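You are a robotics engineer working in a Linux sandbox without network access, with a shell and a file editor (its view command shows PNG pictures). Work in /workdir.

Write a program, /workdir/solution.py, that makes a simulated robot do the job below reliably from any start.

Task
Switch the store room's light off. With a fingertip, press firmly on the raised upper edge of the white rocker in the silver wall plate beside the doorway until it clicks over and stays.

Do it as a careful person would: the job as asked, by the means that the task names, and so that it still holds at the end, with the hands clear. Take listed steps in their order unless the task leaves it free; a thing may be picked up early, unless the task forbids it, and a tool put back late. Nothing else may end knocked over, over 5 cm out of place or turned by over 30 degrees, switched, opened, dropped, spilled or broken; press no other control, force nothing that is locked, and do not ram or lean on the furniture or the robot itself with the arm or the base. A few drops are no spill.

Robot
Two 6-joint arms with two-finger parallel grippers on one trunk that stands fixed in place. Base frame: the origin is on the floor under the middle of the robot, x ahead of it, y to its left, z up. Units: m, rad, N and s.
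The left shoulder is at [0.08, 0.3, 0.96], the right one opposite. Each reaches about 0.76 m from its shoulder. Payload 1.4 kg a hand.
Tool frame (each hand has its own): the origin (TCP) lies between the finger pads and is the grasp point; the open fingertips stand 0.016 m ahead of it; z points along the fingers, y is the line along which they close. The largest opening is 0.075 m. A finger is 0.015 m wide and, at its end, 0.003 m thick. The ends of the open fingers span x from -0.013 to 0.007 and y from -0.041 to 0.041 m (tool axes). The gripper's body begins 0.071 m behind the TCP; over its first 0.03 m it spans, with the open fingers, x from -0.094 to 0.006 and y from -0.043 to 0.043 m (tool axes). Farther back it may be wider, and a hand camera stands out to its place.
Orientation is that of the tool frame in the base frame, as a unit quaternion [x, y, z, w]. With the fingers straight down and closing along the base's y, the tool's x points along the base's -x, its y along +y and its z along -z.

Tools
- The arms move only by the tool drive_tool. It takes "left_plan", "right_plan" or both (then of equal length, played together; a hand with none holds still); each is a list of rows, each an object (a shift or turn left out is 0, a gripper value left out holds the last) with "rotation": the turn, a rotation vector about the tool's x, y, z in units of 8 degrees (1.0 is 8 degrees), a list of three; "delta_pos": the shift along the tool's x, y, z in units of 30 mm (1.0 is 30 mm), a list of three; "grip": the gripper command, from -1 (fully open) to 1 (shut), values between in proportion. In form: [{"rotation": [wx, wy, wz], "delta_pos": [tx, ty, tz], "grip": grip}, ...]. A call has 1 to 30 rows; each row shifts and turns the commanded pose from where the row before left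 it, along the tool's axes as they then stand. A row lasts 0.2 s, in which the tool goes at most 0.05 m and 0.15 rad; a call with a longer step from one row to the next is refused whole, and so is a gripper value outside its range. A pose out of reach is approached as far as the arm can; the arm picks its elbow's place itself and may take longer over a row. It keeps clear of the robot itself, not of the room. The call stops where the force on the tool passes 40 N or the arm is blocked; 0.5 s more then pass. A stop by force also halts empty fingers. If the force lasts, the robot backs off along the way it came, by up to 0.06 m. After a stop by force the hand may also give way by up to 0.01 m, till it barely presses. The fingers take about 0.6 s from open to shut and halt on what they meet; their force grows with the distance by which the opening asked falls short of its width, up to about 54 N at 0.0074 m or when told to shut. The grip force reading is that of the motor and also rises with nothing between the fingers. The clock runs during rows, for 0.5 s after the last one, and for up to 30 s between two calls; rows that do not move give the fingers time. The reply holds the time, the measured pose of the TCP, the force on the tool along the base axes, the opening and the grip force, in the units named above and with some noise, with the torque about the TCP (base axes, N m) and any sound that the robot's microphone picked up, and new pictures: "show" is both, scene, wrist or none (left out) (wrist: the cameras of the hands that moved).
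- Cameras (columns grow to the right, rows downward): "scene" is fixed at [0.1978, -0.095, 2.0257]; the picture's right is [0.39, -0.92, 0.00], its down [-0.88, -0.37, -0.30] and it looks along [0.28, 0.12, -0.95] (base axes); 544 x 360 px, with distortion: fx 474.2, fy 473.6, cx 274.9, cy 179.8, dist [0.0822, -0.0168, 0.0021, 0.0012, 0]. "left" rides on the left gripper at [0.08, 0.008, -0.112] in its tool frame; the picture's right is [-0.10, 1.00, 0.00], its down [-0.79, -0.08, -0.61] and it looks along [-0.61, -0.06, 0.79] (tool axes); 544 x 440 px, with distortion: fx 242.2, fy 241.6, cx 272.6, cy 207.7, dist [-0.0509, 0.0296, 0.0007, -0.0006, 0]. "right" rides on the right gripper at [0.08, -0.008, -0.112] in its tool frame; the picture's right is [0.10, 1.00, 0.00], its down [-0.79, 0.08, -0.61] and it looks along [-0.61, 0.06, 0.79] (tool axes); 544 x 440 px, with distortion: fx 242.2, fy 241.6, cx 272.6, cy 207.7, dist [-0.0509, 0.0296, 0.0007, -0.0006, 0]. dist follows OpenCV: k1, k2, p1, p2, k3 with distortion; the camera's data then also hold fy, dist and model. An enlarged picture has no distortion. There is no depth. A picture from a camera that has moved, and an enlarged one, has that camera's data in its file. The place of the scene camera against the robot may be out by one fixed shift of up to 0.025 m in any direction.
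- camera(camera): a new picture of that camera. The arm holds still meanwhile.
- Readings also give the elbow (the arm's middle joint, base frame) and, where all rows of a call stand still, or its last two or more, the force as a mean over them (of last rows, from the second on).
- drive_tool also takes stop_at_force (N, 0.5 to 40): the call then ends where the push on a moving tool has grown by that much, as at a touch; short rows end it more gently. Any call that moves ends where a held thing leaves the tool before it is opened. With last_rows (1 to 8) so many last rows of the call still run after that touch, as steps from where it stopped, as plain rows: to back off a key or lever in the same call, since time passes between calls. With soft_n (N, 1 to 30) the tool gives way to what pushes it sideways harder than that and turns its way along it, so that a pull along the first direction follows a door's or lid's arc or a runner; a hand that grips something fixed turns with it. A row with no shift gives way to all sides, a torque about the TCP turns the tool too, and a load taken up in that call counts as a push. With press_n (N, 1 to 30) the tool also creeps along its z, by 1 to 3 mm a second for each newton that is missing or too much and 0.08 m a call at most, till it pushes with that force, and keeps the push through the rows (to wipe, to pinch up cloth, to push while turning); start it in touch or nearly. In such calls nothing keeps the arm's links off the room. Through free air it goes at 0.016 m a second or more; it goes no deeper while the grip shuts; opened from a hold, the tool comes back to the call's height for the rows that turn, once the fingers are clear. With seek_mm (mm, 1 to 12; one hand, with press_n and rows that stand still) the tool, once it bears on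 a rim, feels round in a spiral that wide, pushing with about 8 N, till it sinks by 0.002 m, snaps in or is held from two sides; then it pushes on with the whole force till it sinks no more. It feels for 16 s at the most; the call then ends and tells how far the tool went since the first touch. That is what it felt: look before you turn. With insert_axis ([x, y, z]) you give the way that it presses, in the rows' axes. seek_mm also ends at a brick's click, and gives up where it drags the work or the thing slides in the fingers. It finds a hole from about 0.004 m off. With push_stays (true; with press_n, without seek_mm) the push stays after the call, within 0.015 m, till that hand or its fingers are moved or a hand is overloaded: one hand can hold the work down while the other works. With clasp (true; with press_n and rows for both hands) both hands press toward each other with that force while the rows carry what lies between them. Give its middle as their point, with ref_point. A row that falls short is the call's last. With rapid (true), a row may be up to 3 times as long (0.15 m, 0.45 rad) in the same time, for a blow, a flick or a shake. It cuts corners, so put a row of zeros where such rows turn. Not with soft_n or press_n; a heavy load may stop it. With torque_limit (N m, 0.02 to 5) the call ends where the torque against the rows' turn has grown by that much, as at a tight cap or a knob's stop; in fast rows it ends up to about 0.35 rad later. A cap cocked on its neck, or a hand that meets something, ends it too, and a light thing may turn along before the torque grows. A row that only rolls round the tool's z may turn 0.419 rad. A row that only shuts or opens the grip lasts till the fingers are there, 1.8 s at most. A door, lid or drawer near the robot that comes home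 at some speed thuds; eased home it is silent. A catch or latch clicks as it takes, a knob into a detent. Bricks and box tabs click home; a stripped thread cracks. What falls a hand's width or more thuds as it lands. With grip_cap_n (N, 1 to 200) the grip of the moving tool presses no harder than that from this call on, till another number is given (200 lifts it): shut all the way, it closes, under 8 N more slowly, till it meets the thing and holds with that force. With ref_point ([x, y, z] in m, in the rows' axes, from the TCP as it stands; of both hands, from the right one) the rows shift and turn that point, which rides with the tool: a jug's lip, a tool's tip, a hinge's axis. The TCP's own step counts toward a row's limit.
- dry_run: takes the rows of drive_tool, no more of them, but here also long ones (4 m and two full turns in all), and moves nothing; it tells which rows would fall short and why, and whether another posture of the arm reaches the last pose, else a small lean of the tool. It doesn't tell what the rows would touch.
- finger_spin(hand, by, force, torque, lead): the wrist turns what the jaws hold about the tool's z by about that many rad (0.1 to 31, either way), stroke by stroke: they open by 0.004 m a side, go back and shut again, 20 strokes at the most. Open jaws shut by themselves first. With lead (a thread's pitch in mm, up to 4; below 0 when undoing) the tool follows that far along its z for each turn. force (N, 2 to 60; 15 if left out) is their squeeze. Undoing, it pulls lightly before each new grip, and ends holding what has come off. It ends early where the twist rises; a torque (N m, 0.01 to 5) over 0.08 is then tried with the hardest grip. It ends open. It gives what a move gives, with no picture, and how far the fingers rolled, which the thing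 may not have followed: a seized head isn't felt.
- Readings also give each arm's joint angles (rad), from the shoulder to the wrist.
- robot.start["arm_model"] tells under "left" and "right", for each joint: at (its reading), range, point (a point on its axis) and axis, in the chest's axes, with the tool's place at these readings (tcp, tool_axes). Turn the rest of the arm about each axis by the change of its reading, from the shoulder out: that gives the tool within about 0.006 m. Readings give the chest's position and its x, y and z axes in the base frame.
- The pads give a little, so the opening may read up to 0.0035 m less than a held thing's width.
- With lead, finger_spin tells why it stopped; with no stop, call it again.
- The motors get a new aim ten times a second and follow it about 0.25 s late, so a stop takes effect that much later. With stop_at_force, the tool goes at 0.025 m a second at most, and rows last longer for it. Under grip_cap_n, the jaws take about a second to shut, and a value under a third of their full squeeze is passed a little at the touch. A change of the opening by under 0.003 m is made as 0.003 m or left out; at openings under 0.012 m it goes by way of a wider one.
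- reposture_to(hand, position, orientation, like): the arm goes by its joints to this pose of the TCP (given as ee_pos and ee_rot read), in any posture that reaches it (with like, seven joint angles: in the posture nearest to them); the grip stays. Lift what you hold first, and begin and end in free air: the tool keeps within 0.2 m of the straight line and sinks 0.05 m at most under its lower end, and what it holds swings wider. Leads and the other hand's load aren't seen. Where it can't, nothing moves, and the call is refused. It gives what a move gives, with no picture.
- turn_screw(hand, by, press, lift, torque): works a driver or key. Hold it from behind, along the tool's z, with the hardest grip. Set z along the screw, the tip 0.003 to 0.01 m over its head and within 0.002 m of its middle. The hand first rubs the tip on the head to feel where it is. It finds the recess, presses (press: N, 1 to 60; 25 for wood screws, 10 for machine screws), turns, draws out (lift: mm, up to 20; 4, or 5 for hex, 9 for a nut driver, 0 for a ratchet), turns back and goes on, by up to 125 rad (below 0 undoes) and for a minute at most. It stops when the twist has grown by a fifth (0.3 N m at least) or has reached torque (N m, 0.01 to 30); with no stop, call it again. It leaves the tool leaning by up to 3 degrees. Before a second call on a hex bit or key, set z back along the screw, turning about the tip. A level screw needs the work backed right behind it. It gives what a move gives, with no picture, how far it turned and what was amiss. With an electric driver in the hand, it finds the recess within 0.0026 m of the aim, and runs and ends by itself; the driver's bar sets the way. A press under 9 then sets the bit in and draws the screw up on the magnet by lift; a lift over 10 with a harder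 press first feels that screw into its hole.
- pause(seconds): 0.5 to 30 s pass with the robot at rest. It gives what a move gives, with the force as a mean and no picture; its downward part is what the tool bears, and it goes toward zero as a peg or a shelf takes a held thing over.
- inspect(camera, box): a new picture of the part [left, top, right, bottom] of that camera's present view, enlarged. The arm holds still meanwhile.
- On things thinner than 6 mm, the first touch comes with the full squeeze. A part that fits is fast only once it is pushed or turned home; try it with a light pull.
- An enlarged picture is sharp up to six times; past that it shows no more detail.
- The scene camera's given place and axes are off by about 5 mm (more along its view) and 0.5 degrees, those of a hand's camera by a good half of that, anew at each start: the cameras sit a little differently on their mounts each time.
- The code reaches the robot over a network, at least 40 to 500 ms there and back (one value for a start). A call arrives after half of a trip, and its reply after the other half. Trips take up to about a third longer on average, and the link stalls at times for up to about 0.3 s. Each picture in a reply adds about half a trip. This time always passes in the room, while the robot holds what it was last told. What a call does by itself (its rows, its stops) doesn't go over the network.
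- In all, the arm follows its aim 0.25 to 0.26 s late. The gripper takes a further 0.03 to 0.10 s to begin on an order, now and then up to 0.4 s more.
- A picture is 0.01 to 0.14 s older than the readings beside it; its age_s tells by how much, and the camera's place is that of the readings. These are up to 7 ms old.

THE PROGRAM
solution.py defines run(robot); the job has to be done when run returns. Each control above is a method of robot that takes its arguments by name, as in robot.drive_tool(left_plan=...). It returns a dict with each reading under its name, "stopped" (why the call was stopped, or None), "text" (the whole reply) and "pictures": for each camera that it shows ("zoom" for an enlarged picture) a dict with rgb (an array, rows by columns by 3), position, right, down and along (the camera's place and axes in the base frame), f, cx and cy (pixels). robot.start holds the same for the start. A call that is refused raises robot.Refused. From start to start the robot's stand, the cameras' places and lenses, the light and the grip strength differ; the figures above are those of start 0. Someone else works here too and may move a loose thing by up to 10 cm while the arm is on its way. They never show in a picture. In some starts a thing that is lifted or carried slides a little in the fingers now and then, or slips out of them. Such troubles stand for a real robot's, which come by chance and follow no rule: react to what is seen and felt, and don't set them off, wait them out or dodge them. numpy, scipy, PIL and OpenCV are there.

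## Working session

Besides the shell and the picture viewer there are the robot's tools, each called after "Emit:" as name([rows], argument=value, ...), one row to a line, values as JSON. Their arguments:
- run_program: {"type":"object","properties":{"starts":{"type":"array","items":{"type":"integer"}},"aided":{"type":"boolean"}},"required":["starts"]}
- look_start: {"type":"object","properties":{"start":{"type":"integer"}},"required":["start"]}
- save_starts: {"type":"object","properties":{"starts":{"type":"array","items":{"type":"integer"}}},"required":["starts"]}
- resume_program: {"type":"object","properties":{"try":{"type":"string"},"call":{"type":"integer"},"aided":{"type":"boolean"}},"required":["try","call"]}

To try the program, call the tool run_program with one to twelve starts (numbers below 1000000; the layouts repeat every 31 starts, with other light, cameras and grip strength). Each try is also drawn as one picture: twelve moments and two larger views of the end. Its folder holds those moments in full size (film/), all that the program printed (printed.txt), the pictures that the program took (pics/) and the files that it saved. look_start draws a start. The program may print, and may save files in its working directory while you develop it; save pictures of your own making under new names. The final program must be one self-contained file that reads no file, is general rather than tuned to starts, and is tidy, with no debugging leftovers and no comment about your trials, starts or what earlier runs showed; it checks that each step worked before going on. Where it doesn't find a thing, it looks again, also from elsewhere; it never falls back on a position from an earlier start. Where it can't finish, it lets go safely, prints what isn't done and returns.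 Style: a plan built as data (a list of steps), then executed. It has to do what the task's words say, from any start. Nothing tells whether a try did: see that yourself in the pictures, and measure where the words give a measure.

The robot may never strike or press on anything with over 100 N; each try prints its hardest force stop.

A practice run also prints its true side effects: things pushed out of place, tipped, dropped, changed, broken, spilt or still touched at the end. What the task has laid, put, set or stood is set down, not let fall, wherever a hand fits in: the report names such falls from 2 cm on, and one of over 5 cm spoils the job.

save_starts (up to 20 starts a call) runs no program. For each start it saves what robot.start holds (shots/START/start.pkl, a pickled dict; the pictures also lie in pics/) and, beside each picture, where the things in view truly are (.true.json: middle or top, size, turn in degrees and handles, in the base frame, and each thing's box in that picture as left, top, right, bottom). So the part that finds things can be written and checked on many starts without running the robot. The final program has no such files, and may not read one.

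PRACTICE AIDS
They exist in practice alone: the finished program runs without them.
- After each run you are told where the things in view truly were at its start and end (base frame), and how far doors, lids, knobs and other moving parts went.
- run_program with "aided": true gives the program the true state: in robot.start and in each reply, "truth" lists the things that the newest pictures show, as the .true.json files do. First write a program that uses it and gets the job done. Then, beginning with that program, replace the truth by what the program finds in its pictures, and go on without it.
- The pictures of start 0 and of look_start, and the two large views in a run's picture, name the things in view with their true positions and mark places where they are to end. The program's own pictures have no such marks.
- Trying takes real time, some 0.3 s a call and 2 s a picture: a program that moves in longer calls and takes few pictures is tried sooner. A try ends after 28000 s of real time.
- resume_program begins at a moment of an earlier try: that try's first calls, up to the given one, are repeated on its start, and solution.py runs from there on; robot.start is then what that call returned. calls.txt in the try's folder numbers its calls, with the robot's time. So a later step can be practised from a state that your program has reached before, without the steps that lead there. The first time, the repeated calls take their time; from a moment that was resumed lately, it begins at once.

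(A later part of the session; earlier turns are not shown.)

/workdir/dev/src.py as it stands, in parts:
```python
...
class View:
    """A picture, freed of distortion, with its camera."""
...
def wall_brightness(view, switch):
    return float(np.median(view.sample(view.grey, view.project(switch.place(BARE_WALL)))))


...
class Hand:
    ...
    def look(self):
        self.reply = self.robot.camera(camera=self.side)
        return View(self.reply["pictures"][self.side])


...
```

```bash
cd /workdir && cat dev/src.py && echo ------- && cat dev/trace.py && echo ------- && cat dev/calib.py && echo ------- && cat dev/wrap.py && ls
```

```text
"""Switch the store room's light off by pressing the raised upper edge of the wall rocker.

The scene camera finds the switch roughly. The arm's readings are too coarse for the
press itself, so the hand camera, which sees both the fingers and the switch, guides
the rest. The click and the darkened wall tell that the job is done.
"""
from dataclasses import dataclass
from functools import partial

import cv2
import numpy as np
from scipy.ndimage import map_coordinates
from scipy.optimize import least_squares
from scipy.spatial.transform import Rotation

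# The switch in its own frame: origin in the middle of the plate's face, x into the wall, y left, z up.
PLATE_HALF = 0.0414
PLATE_THICK = 0.008
ROCKER_HALF_WIDTH = 0.0217
ROCKER_HALF_HEIGHT = 0.0276
ROCKER_THICK = 0.007
ROCKER_TILT = np.radians(7)
BARE_WALL = np.array([(0.004, side * y, z) for side in (-1, 1) for y in (0.062, 0.08) for z in (-0.04, 0, 0.04)])
LEAST_MATCH = 0.45

# The robot.
SHOULDER = {"left": np.array([0.08, 0.3]), "right": np.array([0.08, -0.3])}
FINGERTIP = np.array([0.005, 0.0, 0.016])
FINGER_END = 0.005
ROW_SHIFT, ROW_TURN = 0.03, np.radians(8)
OPEN, SHUT = -1, 1

# The search: the zone in which a switch can be reached, and the shifts of further looks into it.
ZONE_MIDDLE, ZONE_SPREAD = np.array([0.55, 0.0, 1.25]), 0.35
SWEEP = [(0, -0.08, 0), (0, 0.06, 0), (0, -0.08, -0.15), (0, -0.08, 0.1), (0, -0.22, -0.05)]
LOOK_DISTANCE, LOOK_PITCH = 0.2, -6

# The press.
PRESS_HEIGHT = 0.019
PRESS_PITCHES = (18, 24, 30)
PRESS_DEPTHS = (0.008, 0.012, 0.016, 0.020)
PRESS_FORCE = 15
DARK_SHARE = 0.6
ATTEMPTS = 3


class NotDone(Exception):
    """A step did not work."""


# ---------------------------------------------------------------- seeing

@dataclass
class Switch:
    centre: np.ndarray
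    axes: np.ndarray
    match: float = 0.0

    def place(self, points):
        return self.centre + points @ self.axes.T


class View:
    """A picture, freed of distortion, with its camera."""

    def __init__(self, picture):
        self.position = np.array(picture["position"], float)
        axes = np.array([picture["right"], picture["down"], picture["along"]], float)
        self.axes = Rotation.from_matrix(axes.T).as_matrix()
        self.focal = np.array([picture["f"], picture.get("fy", picture["f"])], float)
        self.middle = np.array([picture["cx"], picture["cy"]], float)
        self.grey = np.asarray(picture["rgb"], np.float32).mean(axis=2)
        self.size = np.array(self.grey.shape[::-1])
        if picture.get("dist") is not None:
            lens = np.vstack([np.c_[np.diag(self.focal), self.middle], [0, 0, 1]])
            maps = cv2.initUndistortRectifyMap(lens, np.array(picture["dist"], float), None, lens,
                                               self.grey.shape[::-1], cv2.CV_32FC1)
            self.grey = cv2.remap(self.grey, *maps, cv2.INTER_CUBIC, borderMode=cv2.BORDER_REPLICATE)
        self._slopes = {}

    def project(self, points):
        local = (points - self.position) @ self.axes
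        return local[..., :2] / np.maximum(local[..., 2:], 1e-3) * self.focal + self.middle

    def ray(self, pixel):
        return self.axes @ np.r_[(pixel - self.middle) / self.focal, 1]

    def holds(self, pixels):
        return np.all((pixels > 1) & (pixels < self.size - 2), axis=-1)

    def sample(self, image, pixels):
        index = np.clip(np.rint(pixels), 0, self.size - 1).astype(int)
        return image[index[..., 1], index[..., 0]]

    def pixels_per_metre(self, point):
        return self.focal[0] / max((point - self.position) @ self.axes[:, 2], 0.05)

    def slopes(self, blur):
        """The brightness gradient (rows, columns, 2), in units of a faint but real edge."""
        blur = round(max(blur, 0.8), 1)
        if blur not in self._slopes:
            smooth = cv2.GaussianBlur(self.grey, (0, 0), blur)
            slope = np.dstack(np.gradient(smooth)[::-1])
            grain = np.percentile(np.linalg.norm(slope, axis=2), 30)
            faint = 0.016 * max(np.percentile(smooth, 70), 1) / blur
            self._slopes[blur] = slope / np.hypot(3 * grain, faint)
        return self._slopes[blur]


def on_rocker(y, z, depth=0.0):
    """A point on or under the rocker's face while its top stands out, in the switch's frame."""
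    x = depth - ROCKER_THICK / 2
    cos, sin = np.cos(ROCKER_TILT), np.sin(ROCKER_TILT)
    return np.array([cos * x - sin * z - ROCKER_THICK / 2, y, sin * x + cos * z])


def outline(count, from_above):
    """Points along the rocker's four visible edges, then the plate's (edge, count, xyz)."""
    corners = [(-1, -1), (1, -1), (1, 1), (-1, 1)]
    rocker = [on_rocker(y * ROCKER_HALF_WIDTH, z * ROCKER_HALF_HEIGHT) for y, z in corners]
    plate = [np.array([0, y * PLATE_HALF, z * PLATE_HALF]) for y, z in corners]
    edges = np.array([(ring[i], ring[(i + 1) % 4]) for ring in (rocker, plate) for i in range(4)])
    if from_above:
        edges[2] = [on_rocker(y * ROCKER_HALF_WIDTH, ROCKER_HALF_HEIGHT, ROCKER_THICK) for y in (1, -1)]
        edges[6, :, 0] = PLATE_THICK
    share = (0.06 + 0.88 * (np.arange(count) + 0.5) / count)[:, None]
    return edges[:, :1] * (1 - share) + edges[:, 1:] * share


def agreement(view, centres, axes, points, blur):
    """For each centre: how well the picture shows the outline there, on a bare wall (1 is best)."""
    slope = view.slopes(blur)
    pixels = view.project(centres[:, None, None] + points @ axes.T)
    way = pixels[:, :, -1:] - pixels[:, :, :1]
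    way /= np.linalg.norm(way, axis=-1, keepdims=True) + 1e-9
    seen = view.sample(slope, pixels)
    across = (seen[..., 0] * way[..., 1] - seen[..., 1] * way[..., 0]) ** 2
    astray = 3 * (seen * way).sum(axis=-1) ** 2
    edges = (across - astray) / (across + astray + 1) * view.holds(pixels)
    around = view.project(centres[:, None] + BARE_WALL @ axes.T)
    rough = (view.sample(slope, around) ** 2).sum(axis=-1)
    clutter = rough / (rough + 2) * view.holds(around)
    return edges.mean(axis=(1, 2)) - 0.6 * clutter.mean(axis=1)


def candidates(view, guess, spread, from_above, keep=8):
    """The most switch-like centres within `spread` of the guess."""
    step = float(np.clip(spread / 15, 0.0025, 0.005))
    blur = 0.4 * step * view.pixels_per_metre(guess.centre)
    offset = guess.centre - view.position
    distance = np.linalg.norm(offset)
    frame = view.axes @ Rotation.align_vectors([offset @ view.axes], [[0, 0, 1]])[0].as_matrix()
    side = np.arange(-spread, spread + step / 2, step)
    sheet = np.stack(np.meshgrid(side, side), axis=-1).reshape(-1, 2) @ frame[:, :2].T
    points, found = outline(4, from_above), []
    for reach in np.exp(np.arange(np.log(max(distance - spread, 0.1)), np.log(distance + spread), 0.04)):
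        sight = reach * frame[:, 2] + sheet
        facing = sight @ guess.axes[:, 0] > 0.1 * np.linalg.norm(sight, axis=1)
        centres = view.position + sight[facing & view.holds(view.project(view.position + sight))]
        if len(centres):
            scores = agreement(view, centres, guess.axes, points, blur)
            found += [(scores[i], centres[i]) for i in np.argsort(-scores)[:3]]
    chosen = []
    for _, centre in sorted(found, key=lambda item: -item[0]):
        if len(chosen) < keep and all(np.linalg.norm(centre - other) > 1.5 * step for other in chosen):
            chosen.append(centre)
    return chosen


def edge_marks(view, switch, from_above, reach):
    """The picture's edges within `reach` pixels of the outline: place, normal and trust, four to an edge."""
    pixels = view.project(switch.place(outline(32, from_above)))
    way = pixels[:, -1] - pixels[:, 0]
    way /= np.linalg.norm(way, axis=1, keepdims=True) + 1e-9
    normals = np.repeat(way[:, ::-1] * [1, -1], 4, axis=0)
    pieces = pixels.reshape(-1, 8, 2)
    offsets = np.linspace(-reach, reach, 41)
    spots = pieces[:, :, None] + offsets[:, None] * normals[:, None, None]
    across = sum(map_coordinates(view.slopes(1.0)[..., k], [spots[..., 1], spots[..., 0]], order=1)
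                 * normals[:, k, None, None] for k in range(2))
    strength = np.abs(np.median(across, axis=1))
    peaks = np.zeros_like(strength)
    peaks[:, 1:-1] = strength[:, 1:-1] * (strength[:, 1:-1] >= np.maximum(strength[:, :-2], strength[:, 2:]))
    best = np.argmax(peaks * np.exp(-(offsets / reach) ** 2), axis=1)
    height = peaks[np.arange(len(best)), best]
    trust = height / np.hypot(height, 1) * view.holds(pieces).all(axis=1)
    return pieces.mean(axis=1) + offsets[best, None] * normals, normals, trust


def refine(view, guess, from_above):
    """Fit the switch's place and turn to the edges near its outline; the plate's bevel counts less."""
    scale = view.pixels_per_metre(guess.centre)
    points = outline(4, from_above).reshape(-1, 3)
    slack = np.repeat(np.hypot(0.3, np.array([0.0003, 0.001]) * scale), 16)

    def posed(pose):
        return Switch(pose[:3].copy(), Rotation.from_rotvec(pose[3:]).as_matrix())

    def misfit(pose, marks, normals, trust, loosen):
        miss = ((view.project(posed(pose).place(points)) - marks) * normals).sum(axis=1) / (slack * loosen)
        capped = np.sign(miss) * np.sqrt(2 * np.log1p(miss ** 2 / 2))
        return np.r_[trust * capped, (pose[:3] - guess.centre) / 0.05, pose[3:] / np.radians(5)]

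    pose = np.r_[guess.centre, Rotation.from_matrix(guess.axes).as_rotvec()]
    for reach in (0.006, 0.004, 0.003, 0.002):
        marks = edge_marks(view, posed(pose), from_above, max(reach * scale, 1.5))
        pose = least_squares(misfit, pose, args=(*marks, reach / 0.002), x_scale=[0.001] * 3 + [0.02] * 3,
                             max_nfev=25).x
    fit = posed(pose)
    fit.match = float(agreement(view, fit.centre[None], fit.axes, outline(16, from_above), 0.0006 * scale)[0])
    return fit


def find_switch(view, guess, spread):
    """The switch within about `spread` of the guess, or None."""
    from_above = view.position[2] > guess.centre[2] + 0.2
    fits = [refine(view, Switch(centre, guess.axes), from_above)
            for centre in candidates(view, guess, spread, from_above)]
    return max((fit for fit in fits if fit.match > LEAST_MATCH), key=lambda fit: fit.match, default=None)


def find_finger_end(grey, expected):
    """The pixel at the end of the dark finger that rises into the picture near `expected`, or None."""
    zoom, half = 4, 22
    left, top = np.rint(expected).astype(int) - half
    patch = cv2.resize(grey[top:top + 2 * half, left:left + 2 * half], None, fx=zoom, fy=zoom,
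                       interpolation=cv2.INTER_CUBIC)
    dark, light = np.percentile(patch[-3 * zoom:], 10), np.median(patch)
    _, labels, stats, _ = cv2.connectedComponentsWithStats((patch < (dark + light) / 2).astype(np.uint8))
    rising = set(labels[-1]) - {0}
    if dark > 0.6 * light or not rising:
        return None
    rows, columns = np.nonzero(labels == max(rising, key=lambda label: stats[label, cv2.CC_STAT_AREA]))
    if rows.min() < 2 * zoom:
        return None
    end = np.array([columns[rows < rows.min() + 2 * zoom].mean(), rows.min()])
    return (end + 0.5) / zoom - 0.5 + [left, top]


def find_fingertip(views, position, axes, opening):
    """Where the shut fingers end as the camera has it, in tool axes, or None.

    Only the open fingers are dark in all the views, and the known spacing of their
    ends gives their distance. The tool's pose is that of the last view.
    """
    view = views[-1]
    grey = np.max([each.grey / max(np.median(each.grey), 1) for each in views], axis=0)
    half = np.array([0, (opening + FINGER_END) / 2, 0])
    ends = [find_finger_end(grey, view.project(position + axes @ (FINGERTIP + side * half))) for side in (-1, 1)]
    if any(end is None for end in ends):
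        return None
    first, second = (view.ray(end) for end in ends)
    reaches = np.linalg.lstsq(np.c_[-first, second], 2 * axes @ half, rcond=None)[0]
    tip = (view.position + (first * reaches[0] + second * reaches[1]) / 2 - position) @ axes
    return tip if np.linalg.norm(tip - FINGERTIP) < 0.014 else None


def wall_brightness(view, switch):
    return float(np.median(view.sample(view.grey, view.project(switch.place(BARE_WALL)))))


# ---------------------------------------------------------------- moving

class Hand:
    """One arm with its latest readings. Its goals are given for the fingertip."""

    def __init__(self, robot, side):
        self.robot, self.side, self.reply = robot, side, robot.start
        self.tip = FINGERTIP
        self.home = self.fingertip, self.axes

    @property
    def position(self):
        return np.array(self.reply[f"{self.side}_ee_pos"])

    @property
    def axes(self):
        return Rotation.from_quat(self.reply[f"{self.side}_ee_rot"]).as_matrix()

    @property
    def fingertip(self):
        return self.position + self.axes @ self.tip

    def pointing(self, target, pitch):
        """Tool axes for work on the wall: raised by `pitch` degrees, half turned from the shoulder to the target."""
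        ahead, left = target[:2] - SHOULDER[self.side]
        return Rotation.from_euler("ZY", [np.arctan2(left, ahead) / 2, np.radians(90 - pitch)]).as_matrix()

    def rows(self, goal, axes, stride):
        start = self.axes
        shift = goal - axes @ self.tip - self.position
        turn = Rotation.from_matrix(start.T @ axes).as_rotvec()
        count = int(np.clip(np.ceil(max(np.linalg.norm(shift) / stride, np.linalg.norm(turn) / 0.1)), 1, 28))
        frames = [start @ Rotation.from_rotvec(turn * i / count).as_matrix() for i in range(count)]
        return [{"delta_pos": (shift @ frame / count / ROW_SHIFT).tolist(),
                 "rotation": (turn / count / ROW_TURN).tolist()} for frame in frames]

    def reaches(self, goal, axes):
        reply = self.robot.dry_run(**{f"{self.side}_plan": self.rows(goal, axes, 0.025)})
        return "fall short" not in reply["text"]

    def drive(self, rows, **options):
        self.reply = self.robot.drive_tool(**{f"{self.side}_plan": rows + [{}]}, **options)

    def shift(self, by, stride, **options):
        self.drive(self.rows(self.fingertip + by, self.axes, stride), **options)

    def move(self, goal, axes, stride, grip):
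        """Go through free air, and make sure of the arrival."""
        rows = self.rows(goal, axes, stride)
        self.drive([dict(row, grip=grip) for row in rows])
        if self.reply["stopped"]:
            raise NotDone(f"the arm was stopped: {self.reply['stopped']}")
        if np.linalg.norm(self.fingertip - goal) > 0.03:
            raise NotDone("the arm fell short of its goal")

    def look(self):
        self.reply = self.robot.camera(camera=self.side)
        return View(self.reply["pictures"][self.side])


# ---------------------------------------------------------------- the steps

class Job:
    """What is known so far, and the steps that act on it."""

    SPOT = on_rocker(0, PRESS_HEIGHT)

    def __init__(self, robot):
        self.robot = robot
        self.hand = self.switch = self.lookout = self.posture = self.lit = None
        self.places, self.views = [], []
        self.pushed = 0.0

    def before_rocker(self, gap):
        return self.switch.place(self.SPOT - [gap, 0, 0])

    def tip_offset(self):
        """The fingertip from the spot to be pressed, in the switch's axes."""
        return (self.hand.fingertip - self.before_rocker(0)) @ self.switch.axes

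    def spot_switch(self):
        """List the places to look at, the scene camera's find first, and take the nearer hand."""
        zone = Switch(ZONE_MIDDLE, np.eye(3))
        found = (find_switch(View(self.robot.start["pictures"]["scene"]), zone, ZONE_SPREAD)
                 or find_switch(View(self.robot.camera(camera="scene")["pictures"]["scene"]), zone, ZONE_SPREAD))
        self.places = [(found.centre, 0.08)] if found else []
        self.places += [(ZONE_MIDDLE + shift, 0.18) for shift in SWEEP]
        self.hand = Hand(self.robot, "left" if self.places[0][0][1] > 0 else "right")
        self.views = [View(self.robot.start["pictures"][self.hand.side])]

    def survey(self):
        """Find the switch with the hand camera, going hardly farther ahead than the hand stood."""
        hand = self.hand
        for centre, spread in self.places:
            axes = hand.pointing(centre, LOOK_PITCH)
            goal = centre - LOOK_DISTANCE * axes[:, 2] - [0, 0, 0.03]
            goal[0] = min(goal[0], hand.home[0][0] + 0.05)
            if not hand.reaches(goal, axes):
                continue
            hand.move(goal, axes, 0.025, OPEN)
            self.views.append(hand.look())
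            found = find_switch(self.views[-1], Switch(centre, np.eye(3)), spread)
            if found:
                self.switch, self.lookout = found, (goal, axes)
                self.lit = self.lit or wall_brightness(self.views[-1], found)
                return
        raise NotDone("the switch is not to be seen")

    def measure_fingertip(self):
        hand = self.hand
        tip = find_fingertip(self.views, hand.position, hand.axes, hand.reply[f"{hand.side}_finger_gap"])
        hand.tip = FINGERTIP if tip is None else tip

    def choose_posture(self):
        """Take the flattest hand that has reach to spare; raising the fingers gains reach."""
        postures = [self.hand.pointing(self.switch.centre, pitch) for pitch in PRESS_PITCHES]
        beyond = self.before_rocker(-0.035) + [0, 0, 0.01]
        self.posture = next((axes for axes in postures if self.hand.reaches(beyond, axes)), postures[-1])

    def approach(self, gap, spread):
        """Stop short of the rocker and find it anew; a second look is taken from a little farther back."""
        for back, widen in ((0, 1), (0.02, 2)):
            self.hand.move(self.before_rocker(gap + back), self.posture, 0.015, SHUT)
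            found = find_switch(self.hand.look(), self.switch, spread * widen)
            if found:
                self.switch = found
                return
        raise NotDone("the switch was lost from view")

    def line_up(self, gaps):
        """Correct sideways only while going forward, so that the joints' friction stays the same."""
        for gap in gaps:
            self.hand.move(self.before_rocker(gap), self.hand.axes, 0.005, SHUT)
        _, sideways, upward = self.tip_offset()
        if abs(sideways) > 0.01 or abs(upward) > 0.006:
            raise NotDone("the fingertip is not before the rocker's upper edge")

    def press(self):
        """Push straight into the wall, a little deeper each time, until the click is heard."""
        stroke = self.before_rocker(0) - self.hand.fingertip
        for depth in PRESS_DEPTHS:
            stroke += (depth - self.pushed) * self.switch.axes[:, 0]
            self.pushed = depth
            self.hand.shift(stroke, 0.0025, stop_at_force=PRESS_FORCE)
            if "click" in str(self.hand.reply.get("heard")):
                return
            stroke = np.zeros(3)

    def back_off(self):
        """Leave the rocker straight out and slightly up: a tip dragged downward would tip it back."""
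        if self.switch is None or self.tip_offset()[0] < -0.05:
            return
        self.hand.shift(self.switch.axes @ [-1, 0, 0.2] * (self.pushed + 0.04), 0.008)
        self.pushed = 0.0
        if self.tip_offset()[0] > -0.015:
            raise NotDone("the fingertip did not come clear of the rocker")

    def confirm(self):
        """From the lookout, with the hand clear, the wall has to be much darker than before."""
        self.hand.move(*self.lookout, 0.025, SHUT)
        if wall_brightness(self.hand.look(), self.switch) > DARK_SHARE * self.lit:
            raise NotDone("the light is still on")

    def rest(self):
        if self.lookout and self.hand.fingertip[0] > self.lookout[0][0] + 0.03:
            self.hand.move(*self.lookout, 0.025, SHUT)
        self.hand.move(*self.hand.home, 0.025, OPEN)


PREPARE = [
    ("look for the switch", Job.spot_switch),
]
SWITCH_OFF = [
    ("find the switch with the hand camera", Job.survey),
    ("measure the fingertip", Job.measure_fingertip),
    ("choose the hand's posture", Job.choose_posture),
    ("come near the switch", partial(Job.approach, gap=0.07, spread=0.04)),
    ("come close to the switch", partial(Job.approach, gap=0.035, spread=0.02)),
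    ("line up with the upper edge", partial(Job.line_up, gaps=(0.022, 0.012))),
    ("press the rocker", Job.press),
    ("let go of the rocker", Job.back_off),
    ("check that the light is off", Job.confirm),
]
LET_GO = [
    ("get clear of the wall", Job.back_off),
]
FINISH = [
    ("bring the hand back", Job.rest),
]


def execute(job, plan):
    """Run the steps in order; False as soon as one fails."""
    for name, step in plan:
        try:
            step(job)
        except (NotDone, job.robot.Refused) as trouble:
            print(f"Could not {name}: {trouble}")
            return False
    return True


def run(robot):
    job = Job(robot)
    done = False
    if execute(job, PREPARE):
        for _ in range(ATTEMPTS):
            done = execute(job, SWITCH_OFF)
            if done:
                break
            execute(job, LET_GO)
        execute(job, FINISH)
    print("The light is off." if done else "Not done: the light has not been seen to go off.")
-------


_execute = execute


def execute(job, plan):
    np.set_printoptions(precision=4, suppress=True, linewidth=200)
    for item in plan:
        ok = _execute(job, [item])
        h, s = job.hand, job.switch
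        if s is not None:
            print(f"{item[0][:18]:18}", s.centre, round(s.match, 2), "off", (1000 * job.tip_offset()).round(1), h.reply[h.side + "_force"], h.reply.get("heard"), h.reply["stopped"], job.pushed,
                  [x["now"] for x in h.reply.get("truth", []) if "now" in x])
        if "measure" in item[0]: print("tip", h.tip)
        if "posture" in item[0]: print("pitch", np.degrees(np.arcsin(job.posture[2, 2])).round())
        if "check" in item[0]: print("lit", job.lit, wall_brightness(View(h.reply["pictures"][h.side]), s))
        if not ok:
            return False
    return True
-------


_press = Job.press


def _fine(self):
    self.hand.move(self.before_rocker(0.005), self.hand.axes, 0.003, SHUT)
    for i in range(12):
        self.hand.shift(self.switch.axes[:, 0] * 0.0015, 0.002, show="wrist")
        now = [x["now"] for x in self.hand.reply["truth"] if "now" in x]
        print("   fine", (1000 * self.tip_offset()).round(1), now, self.hand.reply["right_force"], self.hand.reply.get("heard"))
        if self.hand.reply.get("heard"): break
    self.pushed = 0.008


SWITCH_OFF[6] = ("press the rocker", _fine)
-------


_run = run


def run(robot):
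    import pickle
    log = [("start", {}, robot.start)]

    class Spy:
        start, Refused = robot.start, robot.Refused

        def __getattr__(self, name):
            def call(**kw):
                r = getattr(robot, name)(**kw)
                log.append((name, kw, r))
                return r
            return call
    try:
        _run(Spy())
    finally:
        pickle.dump(log, open("log.pkl", "wb"))
dev
pics
runs
shots
solution.py
start0
```

```bash
cd /workdir && python - <<'E'
import re
p='dev/src.py'
s=open(p).read()
s=s.replace('''        self.reply = self.robot.camera(camera=self.side)
        return View(self.reply["pictures"][self.side])
''','''        return View(self.robot.camera(camera=self.side)["pictures"][self.side])
''')
open(p,'w').write(s)
p='dev/trace.py'
s=open(p).read()
s=s.replace('wall_brightness(View(h.reply["pictures"][h.side]), s)','wall_brightness(h.look(), s)')
open(p,'w').write(s)
E
cat dev/src.py dev/trace.py dev/calib.py dev/wrap.py > solution.py; python -c "import ast;ast.parse(open('solution.py').read())"; ls runs
```

```text
003_start0
004_start1
005_start0
005_start1
005_start2
006_start0
006_start1
006_start2
006_start3
006_start4
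006_start5
```

Emit:
run_program(starts=[0,1,2,3,4,5], aided=true)

```text
start 0: the program ran to its end; ended at 31 s after 21 calls; force stops 0; side effects: none; picture: runs/007_start0/film.png
truly, at the start (base frame, m): second light switch rocker middle [0.586, -0.1, 1.293], turned to 7.0 degrees (shut -7.0, open 7.0)
truly, at the end (base frame, m): second light switch rocker middle [0.586, -0.1, 1.293], turned to -6.9 degrees (shut -7.0, open 7.0)
truly, parts that move: second light switch rocker turns from -7 (shut) to 7 (open) degrees: 7 at the start, -6.9 to 7 on the way, -6.9 at the end
find the switch wi [ 0.5804 -0.0987  1.3088] 0.7 off [-165.3  -47.7  -38.9] [-0.1, -1.2, -2.0] None None 0.0 [7.0]
measure the finger [ 0.5804 -0.0987  1.3088] 0.7 off [-163.5  -46.1  -36.6] [-0.1, -1.2, -2.0] None None 0.0 [7.0]
tip [0.0025 0.0009 0.0179]
choose the hand's  [ 0.5804 -0.0987  1.3088] 0.7 off [-163.5  -46.1  -36.6] [-0.1, -1.2, -2.0] None None 0.0 [7.0]
pitch 18.0
come near the swit [ 0.5865 -0.0965  1.3086] 0.76 off [-77.1   6.   12.3] [-1.3, 0.3, 0.0] None None 0.0 [7.0]
come close to the  [ 0.5851 -0.0986  1.3084] 0.94 off [-33.9   0.6  -4.2] [-3.4, -1.8, -3.1] None None 0.0 [7.0]
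line up with the u [ 0.5851 -0.0986  1.3084] 0.94 off [-12.3   0.2  -0.2] [-4.2, -1.4, -3.8] None None 0.0 [7.0]
   fine [-3.5  0.3  0.3] [7.0] [-7.2, -2.7, -5.2] None
   fine [-1.9  0.5  0.7] [7.0] [-4.0, -2.1, -3.5] None
   fine [-1.   0.5  1.2] [5.1] [-5.1, -1.3, -4.4] None
   fine [0.2 0.8 1.5] [1.3] [-3.9, -0.8, -2.8] None
   fine [2.2 1.2 0.8] [-6.9] [-3.5, -1.6, -3.5] click
press the rocker   [ 0.5851 -0.0986  1.3084] 0.94 off [2.2 1.2 0.8] [-3.5, -1.6, -3.5] click None 0.008 [-6.9]
let go of the rock [ 0.5851 -0.0986  1.3084] 0.94 off [-40.2   3.1  11.2] [3.0, 0.6, 2.3] None None 0.0 [-6.9]
check that the lig [ 0.5851 -0.0986  1.3084] 0.94 off [-175.6  -30.8  -30.3] [0.8, -1.9, -2.2] None None 0.0 [-6.9]
lit 177.30052185058594 1.8743587732315063
bring the hand bac [ 0.5851 -0.0986  1.3084] 0.94 off [-196.1 -229.3 -436.1] [-3.0, 0.5, -0.3] None None 0.0 [-6.9]
The light is off.

start 1: the program ran to its end; ended at 35 s after 20 calls; force stops 0; side effects: none; picture: runs/007_start1/film.png
truly, at the start (base frame, m): second light switch rocker middle [0.636, -0.05, 1.293], turned to 7.0 degrees (shut -7.0, open 7.0); teacup middle [0.43, -0.65, 0.941], turned -180.0 degrees; teacup middle [0.28, -0.65, 0.941], turned -180.0 degrees; teacup middle [0.13, -0.65, 0.941], turned -180.0 degrees
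truly, at the end (base frame, m): second light switch rocker middle [0.636, -0.05, 1.293], turned to -7.0 degrees (shut -7.0, open 7.0); teacup middle [0.43, -0.65, 0.941], turned -180.0 degrees; teacup middle [0.28, -0.65, 0.941], turned -180.0 degrees; teacup middle [0.13, -0.65, 0.941], turned -180.0 degrees
truly, parts that move: second light switch rocker turns from -7 (shut) to 7 (open) degrees: 7 at the start, -7 to 7 on the way, -7 at the end
find the switch wi [ 0.6493 -0.0536  1.2544] 0.85 off [-206.9  -47.8   28.5] [-0.8, -1.9, -3.7] None None 0.0 [7.0]
measure the finger [ 0.6493 -0.0536  1.2544] 0.85 off [-203.4  -47.    27.1] [-0.8, -1.9, -3.7] None None 0.0 [7.0]
tip [0.0062 0.     0.0196]
choose the hand's  [ 0.6493 -0.0536  1.2544] 0.85 off [-203.4  -47.    27.1] [-0.8, -1.9, -3.7] None None 0.0 [7.0]
pitch 18.0
come near the swit [ 0.6694 -0.048   1.267 ] 0.77 off [-89.9  -4.8  -5.3] [-2.5, 0.2, 0.3] None None 0.0 [7.0]
come close to the  [ 0.6689 -0.049   1.2707] 0.9 off [-35.1   2.1  -4.7] [-5.7, -2.4, -2.8] None None 0.0 [7.0]
line up with the u [ 0.6689 -0.049   1.2707] 0.9 off [-11.8  -0.1  -0.3] [-4.7, -2.3, -1.8] None None 0.0 [7.0]
   fine [-3.6  0.6  0.9] [7.0] [-4.8, -1.6, -3.2] None
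   fine [-1.8  0.5  1.4] [4.2] [-5.6, -1.9, -2.6] None
   fine [-0.6  0.3  1.9] [0.4] [-6.1, -2.6, -3.9] None
   fine [1.2 0.5 1.1] [-6.9] [-5.2, -1.3, -2.5] click
press the rocker   [ 0.6689 -0.049   1.2707] 0.9 off [1.2 0.5 1.1] [-5.2, -1.3, -2.5] click None 0.008 [-6.9]
let go of the rock [ 0.6689 -0.049   1.2707] 0.9 off [-39.    2.4   1.7] [4.0, 2.0, 2.1] None None 0.0 [-7.0]
check that the lig [ 0.6689 -0.049   1.2707] 0.9 off [-224.4  -44.7   13.8] [1.4, -0.6, -1.3] None None 0.0 [-7.0]
lit 187.5587158203125 5.766413688659668
bring the hand bac [ 0.6689 -0.049   1.2707] 0.9 off [-253.3 -225.8 -441.9] [-0.7, 0.2, 1.7] None None 0.0 [-7.0]
The light is off.

start 2: the program ran to its end; ended at 32 s after 21 calls; force stops 0; side effects: none; picture: runs/007_start2/film.png
truly, at the start (base frame, m): second light switch rocker middle [0.636, -0.1, 1.293], turned to 7.0 degrees (shut -7.0, open 7.0); teacup middle [0.43, -0.7, 0.941], turned -180.0 degrees; teacup middle [0.28, -0.7, 0.941], turned -180.0 degrees
truly, at the end (base frame, m): second light switch rocker middle [0.636, -0.1, 1.293], turned to -7.0 degrees (shut -7.0, open 7.0); teacup middle [0.43, -0.7, 0.941], turned -180.0 degrees; teacup middle [0.28, -0.7, 0.941], turned -180.0 degrees
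truly, parts that move: second light switch rocker turns from -7 (shut) to 7 (open) degrees: 7 at the start, -7 to 7 on the way, -7 at the end
find the switch wi [ 0.6476 -0.093   1.2748] 0.76 off [-203.7  -21.6  -12.7] [-2.0, -1.4, -2.3] None None 0.0 [7.0]
measure the finger [ 0.6476 -0.093   1.2748] 0.76 off [-200.8  -21.6   -9.2] [-2.0, -1.4, -2.3] None None 0.0 [7.0]
tip [ 0.0013 -0.0006  0.0185]
choose the hand's  [ 0.6476 -0.093   1.2748] 0.76 off [-200.8  -21.6   -9.2] [-2.0, -1.4, -2.3] None None 0.0 [7.0]
pitch 18.0
come near the swit [ 0.6578 -0.0944  1.2827] 0.82 off [-81.1   2.9  -4.8] [-1.9, -0.5, -0.4] None None 0.0 [7.0]
come close to the  [ 0.6574 -0.0975  1.2843] 0.86 off [-36.1   3.9  -0.4] [-4.8, -1.6, -3.9] None None 0.0 [7.0]
line up with the u [ 0.6574 -0.0975  1.2843] 0.86 off [-11.5   0.5   0.6] [0.7, 1.0, -0.2] None None 0.0 [7.0]
   fine [-3.9 -0.  -1.1] [7.0] [-3.8, -1.3, -2.3] None
   fine [-2.  -0.6 -0.4] [7.0] [-1.8, -0.2, -0.5] None
   fine [-0.8 -0.9 -0.4] [4.7] [-6.2, -2.5, -3.5] None
   fine [ 0.1 -0.7  0.6] [1.0] [-5.8, -1.8, -3.6] None
   fine [ 1.8 -0.2  0.1] [-6.9] [-5.9, -1.1, -3.3] click
press the rocker   [ 0.6574 -0.0975  1.2843] 0.86 off [ 1.8 -0.2  0.1] [-5.9, -1.1, -3.3] click None 0.008 [-6.9]
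let go of the rock [ 0.6574 -0.0975  1.2843] 0.86 off [-38.1   0.1   3.2] [4.5, 0.3, 1.8] None None 0.0 [-7.0]
check that the lig [ 0.6574 -0.0975  1.2843] 0.86 off [-212.9  -11.7  -24.9] [0.4, -1.1, -2.6] None None 0.0 [-7.0]
lit 193.03561401367188 9.712565422058105
bring the hand bac [ 0.6574 -0.0975  1.2843] 0.86 off [-252.7 -198.3 -437.4] [-2.6, 0.9, 0.1] None None 0.0 [-7.0]
The light is off.

start 3: the program ran to its end; ended at 32 s after 20 calls; force stops 0; side effects: none; picture: runs/007_start3/film.png
truly, at the start (base frame, m): second light switch rocker middle [0.586, -0.1, 1.293], turned to 7.0 degrees (shut -7.0, open 7.0)
truly, at the end (base frame, m): second light switch rocker middle [0.586, -0.1, 1.293], turned to -7.0 degrees (shut -7.0, open 7.0)
truly, parts that move: second light switch rocker turns from -7 (shut) to 7 (open) degrees: 7 at the start, -7 to 7 on the way, -7 at the end
find the switch wi [ 0.5955 -0.1116  1.2645] 0.81 off [-207.1  -42.4   -2.4] [0.2, -1.3, -2.6] None None 0.0 [7.0]
measure the finger [ 0.5955 -0.1116  1.2645] 0.81 off [-209.9  -42.9   -3.1] [0.2, -1.3, -2.6] None None 0.0 [7.0]
tip [0.0059 0.0001 0.0133]
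choose the hand's  [ 0.5955 -0.1116  1.2645] 0.81 off [-209.9  -42.9   -3.1] [0.2, -1.3, -2.6] None None 0.0 [7.0]
pitch 18.0
come near the swit [ 0.6094 -0.1073  1.2707] 0.76 off [-85.5  -3.9   0.3] [0.4, 0.4, 1.0] None None 0.0 [7.0]
come close to the  [ 0.6095 -0.1059  1.2744] 0.88 off [-35.3  -0.4  -6.9] [-4.7, -1.1, -3.0] None None 0.0 [7.0]
line up with the u [ 0.6095 -0.1059  1.2744] 0.88 off [-12.4   0.7   0.2] [-4.0, -1.5, -2.7] None None 0.0 [7.0]
   fine [-3.5 -0.7  0.1] [7.0] [-3.8, -0.5, -3.3] None
   fine [-2.9 -0.5  0.9] [4.8] [-5.5, -1.1, -3.7] None
   fine [-1.5 -0.3  1.2] [0.4] [-4.7, -0.7, -2.6] None
   fine [ 0.4 -0.  -0.2] [-7.0] [-3.9, -1.7, -3.1] click
press the rocker   [ 0.6095 -0.1059  1.2744] 0.88 off [ 0.4 -0.  -0.2] [-3.9, -1.7, -3.1] click None 0.008 [-7.0]
let go of the rock [ 0.6095 -0.1059  1.2744] 0.88 off [-40.6  -1.3   9. ] [4.0, 0.5, 2.3] None None 0.0 [-7.0]
check that the lig [ 0.6095 -0.1059  1.2744] 0.88 off [-220.4  -40.6  -15.8] [2.0, -1.1, -1.7] None None 0.0 [-7.0]
lit 194.07589721679688 6.484465599060059
bring the hand bac [ 0.6095 -0.1059  1.2744] 0.88 off [-190.1 -175.3 -441.1] [-2.5, 0.7, -0.5] None None 0.0 [-7.0]
The light is off.

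start 4: the program ran to its end; ended at 31 s after 20 calls; force stops 0; side effects: none; picture: runs/007_start4/film.png
truly, at the start (base frame, m): second light switch rocker middle [0.636, -0.05, 1.293], turned to 7.0 degrees (shut -7.0, open 7.0); teacup middle [0.43, -0.65, 0.941], turned -180.0 degrees; teacup middle [0.28, -0.65, 0.941], turned -180.0 degrees; teacup middle [0.13, -0.65, 0.941], turned -180.0 degrees
truly, at the end (base frame, m): second light switch rocker middle [0.636, -0.05, 1.293], turned to -7.0 degrees (shut -7.0, open 7.0); teacup middle [0.43, -0.65, 0.941], turned -180.0 degrees; teacup middle [0.28, -0.65, 0.941], turned -180.0 degrees; teacup middle [0.13, -0.65, 0.941], turned -180.0 degrees
truly, parts that move: second light switch rocker turns from -7 (shut) to 7 (open) degrees: 7 at the start, -7 to 7 on the way, -7 at the end
find the switch wi [ 0.6424 -0.0598  1.3167] 0.66 off [-188.5  -34.2  -63.2] [-0.9, -3.0, -2.4] None None 0.0 [7.0]
measure the finger [ 0.6424 -0.0598  1.3167] 0.66 off [-184.5  -35.   -60.3] [-0.9, -3.0, -2.4] None None 0.0 [7.0]
tip [ 0.0021 -0.0021  0.0195]
choose the hand's  [ 0.6424 -0.0598  1.3167] 0.66 off [-184.5  -35.   -60.3] [-0.9, -3.0, -2.4] None None 0.0 [7.0]
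pitch 18.0
come near the swit [ 0.6337 -0.051   1.3129] 0.79 off [-61.2  -2.5  15.6] [-4.3, -1.6, -3.5] None None 0.0 [7.0]
come close to the  [ 0.6333 -0.0525  1.3126] 0.91 off [-35.2   1.5   0.4] [-5.2, -1.2, -2.4] None None 0.0 [7.0]
line up with the u [ 0.6333 -0.0525  1.3126] 0.91 off [-12.3  -0.4  -2.9] [-4.7, -1.5, -3.9] None None 0.0 [7.0]
   fine [-3.4  1.   2.9] [7.0] [-5.5, -2.3, -4.1] None
   fine [-2.3  0.6  3.2] [5.9] [-7.3, -3.7, -6.1] None
   fine [-1.5  0.6  3.5] [3.4] [-5.8, -3.0, -4.7] None
   fine [0.6 0.1 3.5] [-6.9] [-5.6, -2.1, -3.5] click
press the rocker   [ 0.6333 -0.0525  1.3126] 0.91 off [0.6 0.1 3.5] [-5.6, -2.1, -3.5] click None 0.008 [-6.9]
let go of the rock [ 0.6333 -0.0525  1.3126] 0.91 off [-38.   -0.    2.2] [5.7, 3.5, 4.6] None None 0.0 [-7.0]
check that the lig [ 0.6333 -0.0525  1.3126] 0.91 off [-183.1  -32.3  -35.5] [3.0, 0.2, -0.4] None None 0.0 [-7.0]
lit 171.7769012451172 5.090485572814941
bring the hand bac [ 0.6333 -0.0525  1.3126] 0.91 off [-239.2 -306.8 -412.9] [-3.3, 1.0, 0.1] None None 0.0 [-7.0]
The light is off.

start 5: the program ran to its end; ended at 35 s after 21 calls; force stops 0; side effects: none; picture: runs/007_start5/film.png
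truly, at the start (base frame, m): second light switch rocker middle [0.636, -0.1, 1.293], turned to 7.0 degrees (shut -7.0, open 7.0); teacup middle [0.43, -0.7, 0.941], turned -180.0 degrees; teacup middle [0.28, -0.7, 0.941], turned -180.0 degrees
truly, at the end (base frame, m): second light switch rocker middle [0.636, -0.1, 1.293], turned to -7.0 degrees (shut -7.0, open 7.0); teacup middle [0.43, -0.7, 0.941], turned -180.0 degrees; teacup middle [0.28, -0.7, 0.941], turned -180.0 degrees
truly, parts that move: second light switch rocker turns from -7 (shut) to 7 (open) degrees: 7 at the start, -7 to 7 on the way, -7 at the end
find the switch wi [ 0.6362 -0.1076  1.2979] 0.77 off [-184.   -29.8  -14.1] [-1.0, -2.0, -3.0] None None 0.0 [7.0]
measure the finger [ 0.6362 -0.1076  1.2979] 0.77 off [-184.3  -30.4  -14. ] [-1.0, -2.0, -3.0] None None 0.0 [7.0]
tip [ 0.0049 -0.0005  0.0155]
choose the hand's  [ 0.6362 -0.1076  1.2979] 0.77 off [-184.3  -30.4  -14. ] [-1.0, -2.0, -3.0] None None 0.0 [7.0]
pitch 18.0
come near the swit [ 0.6417 -0.1038  1.2969] 0.76 off [-80.3  -2.9   8.5] [-0.6, 0.5, 0.6] None None 0.0 [7.0]
come close to the  [ 0.6409 -0.1033  1.2976] 0.91 off [-32.8  -0.9  -3.3] [-0.5, 1.6, 1.3] None None 0.0 [7.0]
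line up with the u [ 0.6409 -0.1033  1.2976] 0.91 off [-11.8   1.3  -0. ] [-4.8, -2.4, -3.4] None None 0.0 [7.0]
   fine [-4.  -0.6 -0.1] [7.0] [-4.9, -1.7, -3.8] None
   fine [-2.  -0.6 -0. ] [6.8] [-4.3, -1.0, -2.8] None
   fine [-1.4 -0.7  0.3] [5.1] [-5.5, -1.4, -3.4] None
   fine [-0.6 -0.5  0.5] [2.2] [-5.6, -2.1, -4.0] None
   fine [ 2.2 -0.5  0.3] [-6.9] [-4.9, -0.2, -2.8] click
press the rocker   [ 0.6409 -0.1033  1.2976] 0.91 off [ 2.2 -0.5  0.3] [-4.9, -0.2, -2.8] click None 0.008 [-6.9]
let go of the rock [ 0.6409 -0.1033  1.2976] 0.91 off [-38.1  -1.4   1.6] [4.1, 1.6, 2.6] None None 0.0 [-7.0]
check that the lig [ 0.6409 -0.1033  1.2976] 0.91 off [-189.   -31.7   -7.6] [-1.1, -0.2, -5.6] None None 0.0 [-7.0]
lit 173.74366760253906 7.699563026428223
bring the hand bac [ 0.6409 -0.1033  1.2976] 0.91 off [-234.6 -226.7 -434.6] [-2.4, 0.8, -0.9] None None 0.0 [-7.0]
The light is off.
```

View /workdir/runs/007_start1/film.png

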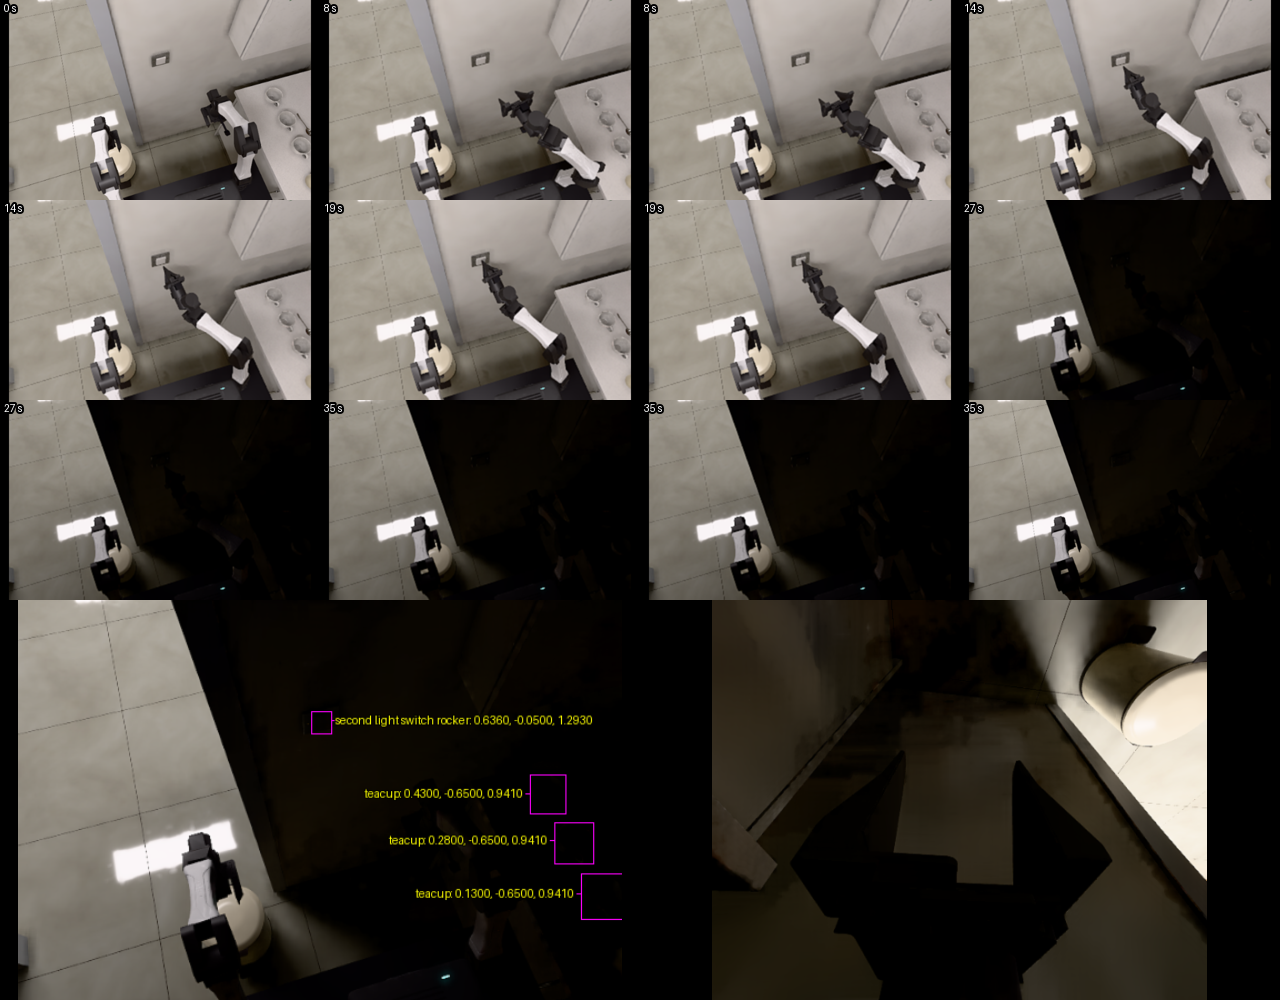

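```bash
cd /workdir && ls runs/007_start1 runs/007_start1/pics runs/007_start1/film; cat runs/007_start1/calls.txt | cut -c1-200; cat dev/src.py dev/trace.py dev/wrap.py > solution.py
```

```text
runs/007_start1:
calls.txt
film
film.png
log.pkl
pics
printed.txt
solution.py

runs/007_start1/film:
00_0s.png
01_8s.png
02_8s.png
03_14s.png
04_14s.png
05_19s.png
06_19s.png
07_27s.png
08_27s.png
09_35s.png
10_35s.png
11_35s.png

runs/007_start1/pics:
000_left.json
000_left.png
000_right.json
000_right.png
000_scene.json
000_scene.png
004_right.json
004_right.png
007_right.json
007_right.png
010_right.json
010_right.png
015_right.json
015_right.png
016_right.json
016_right.png
017_right.json
017_right.png
018_right.json
018_right.png
022_right.json
022_right.png
023_right.json
023_right.png
1 2.9 s dry_run
2 7.8 s drive_tool
3 8.1 s camera
4 8.8 s dry_run
5 11.7 s drive_tool
6 11.9 s camera
7 14.2 s drive_tool
8 14.4 s camera
9 16.3 s drive_tool
10 17.9 s drive_tool
11 19.4 s drive_tool
12 20.5 s drive_tool
13 21.8 s drive_tool
14 23.1 s drive_tool
15 24.4 s drive_tool
16 26.8 s drive_tool
17 29.3 s drive_tool
18 29.6 s camera
19 30.0 s camera
20 35.1 s drive_tool
```

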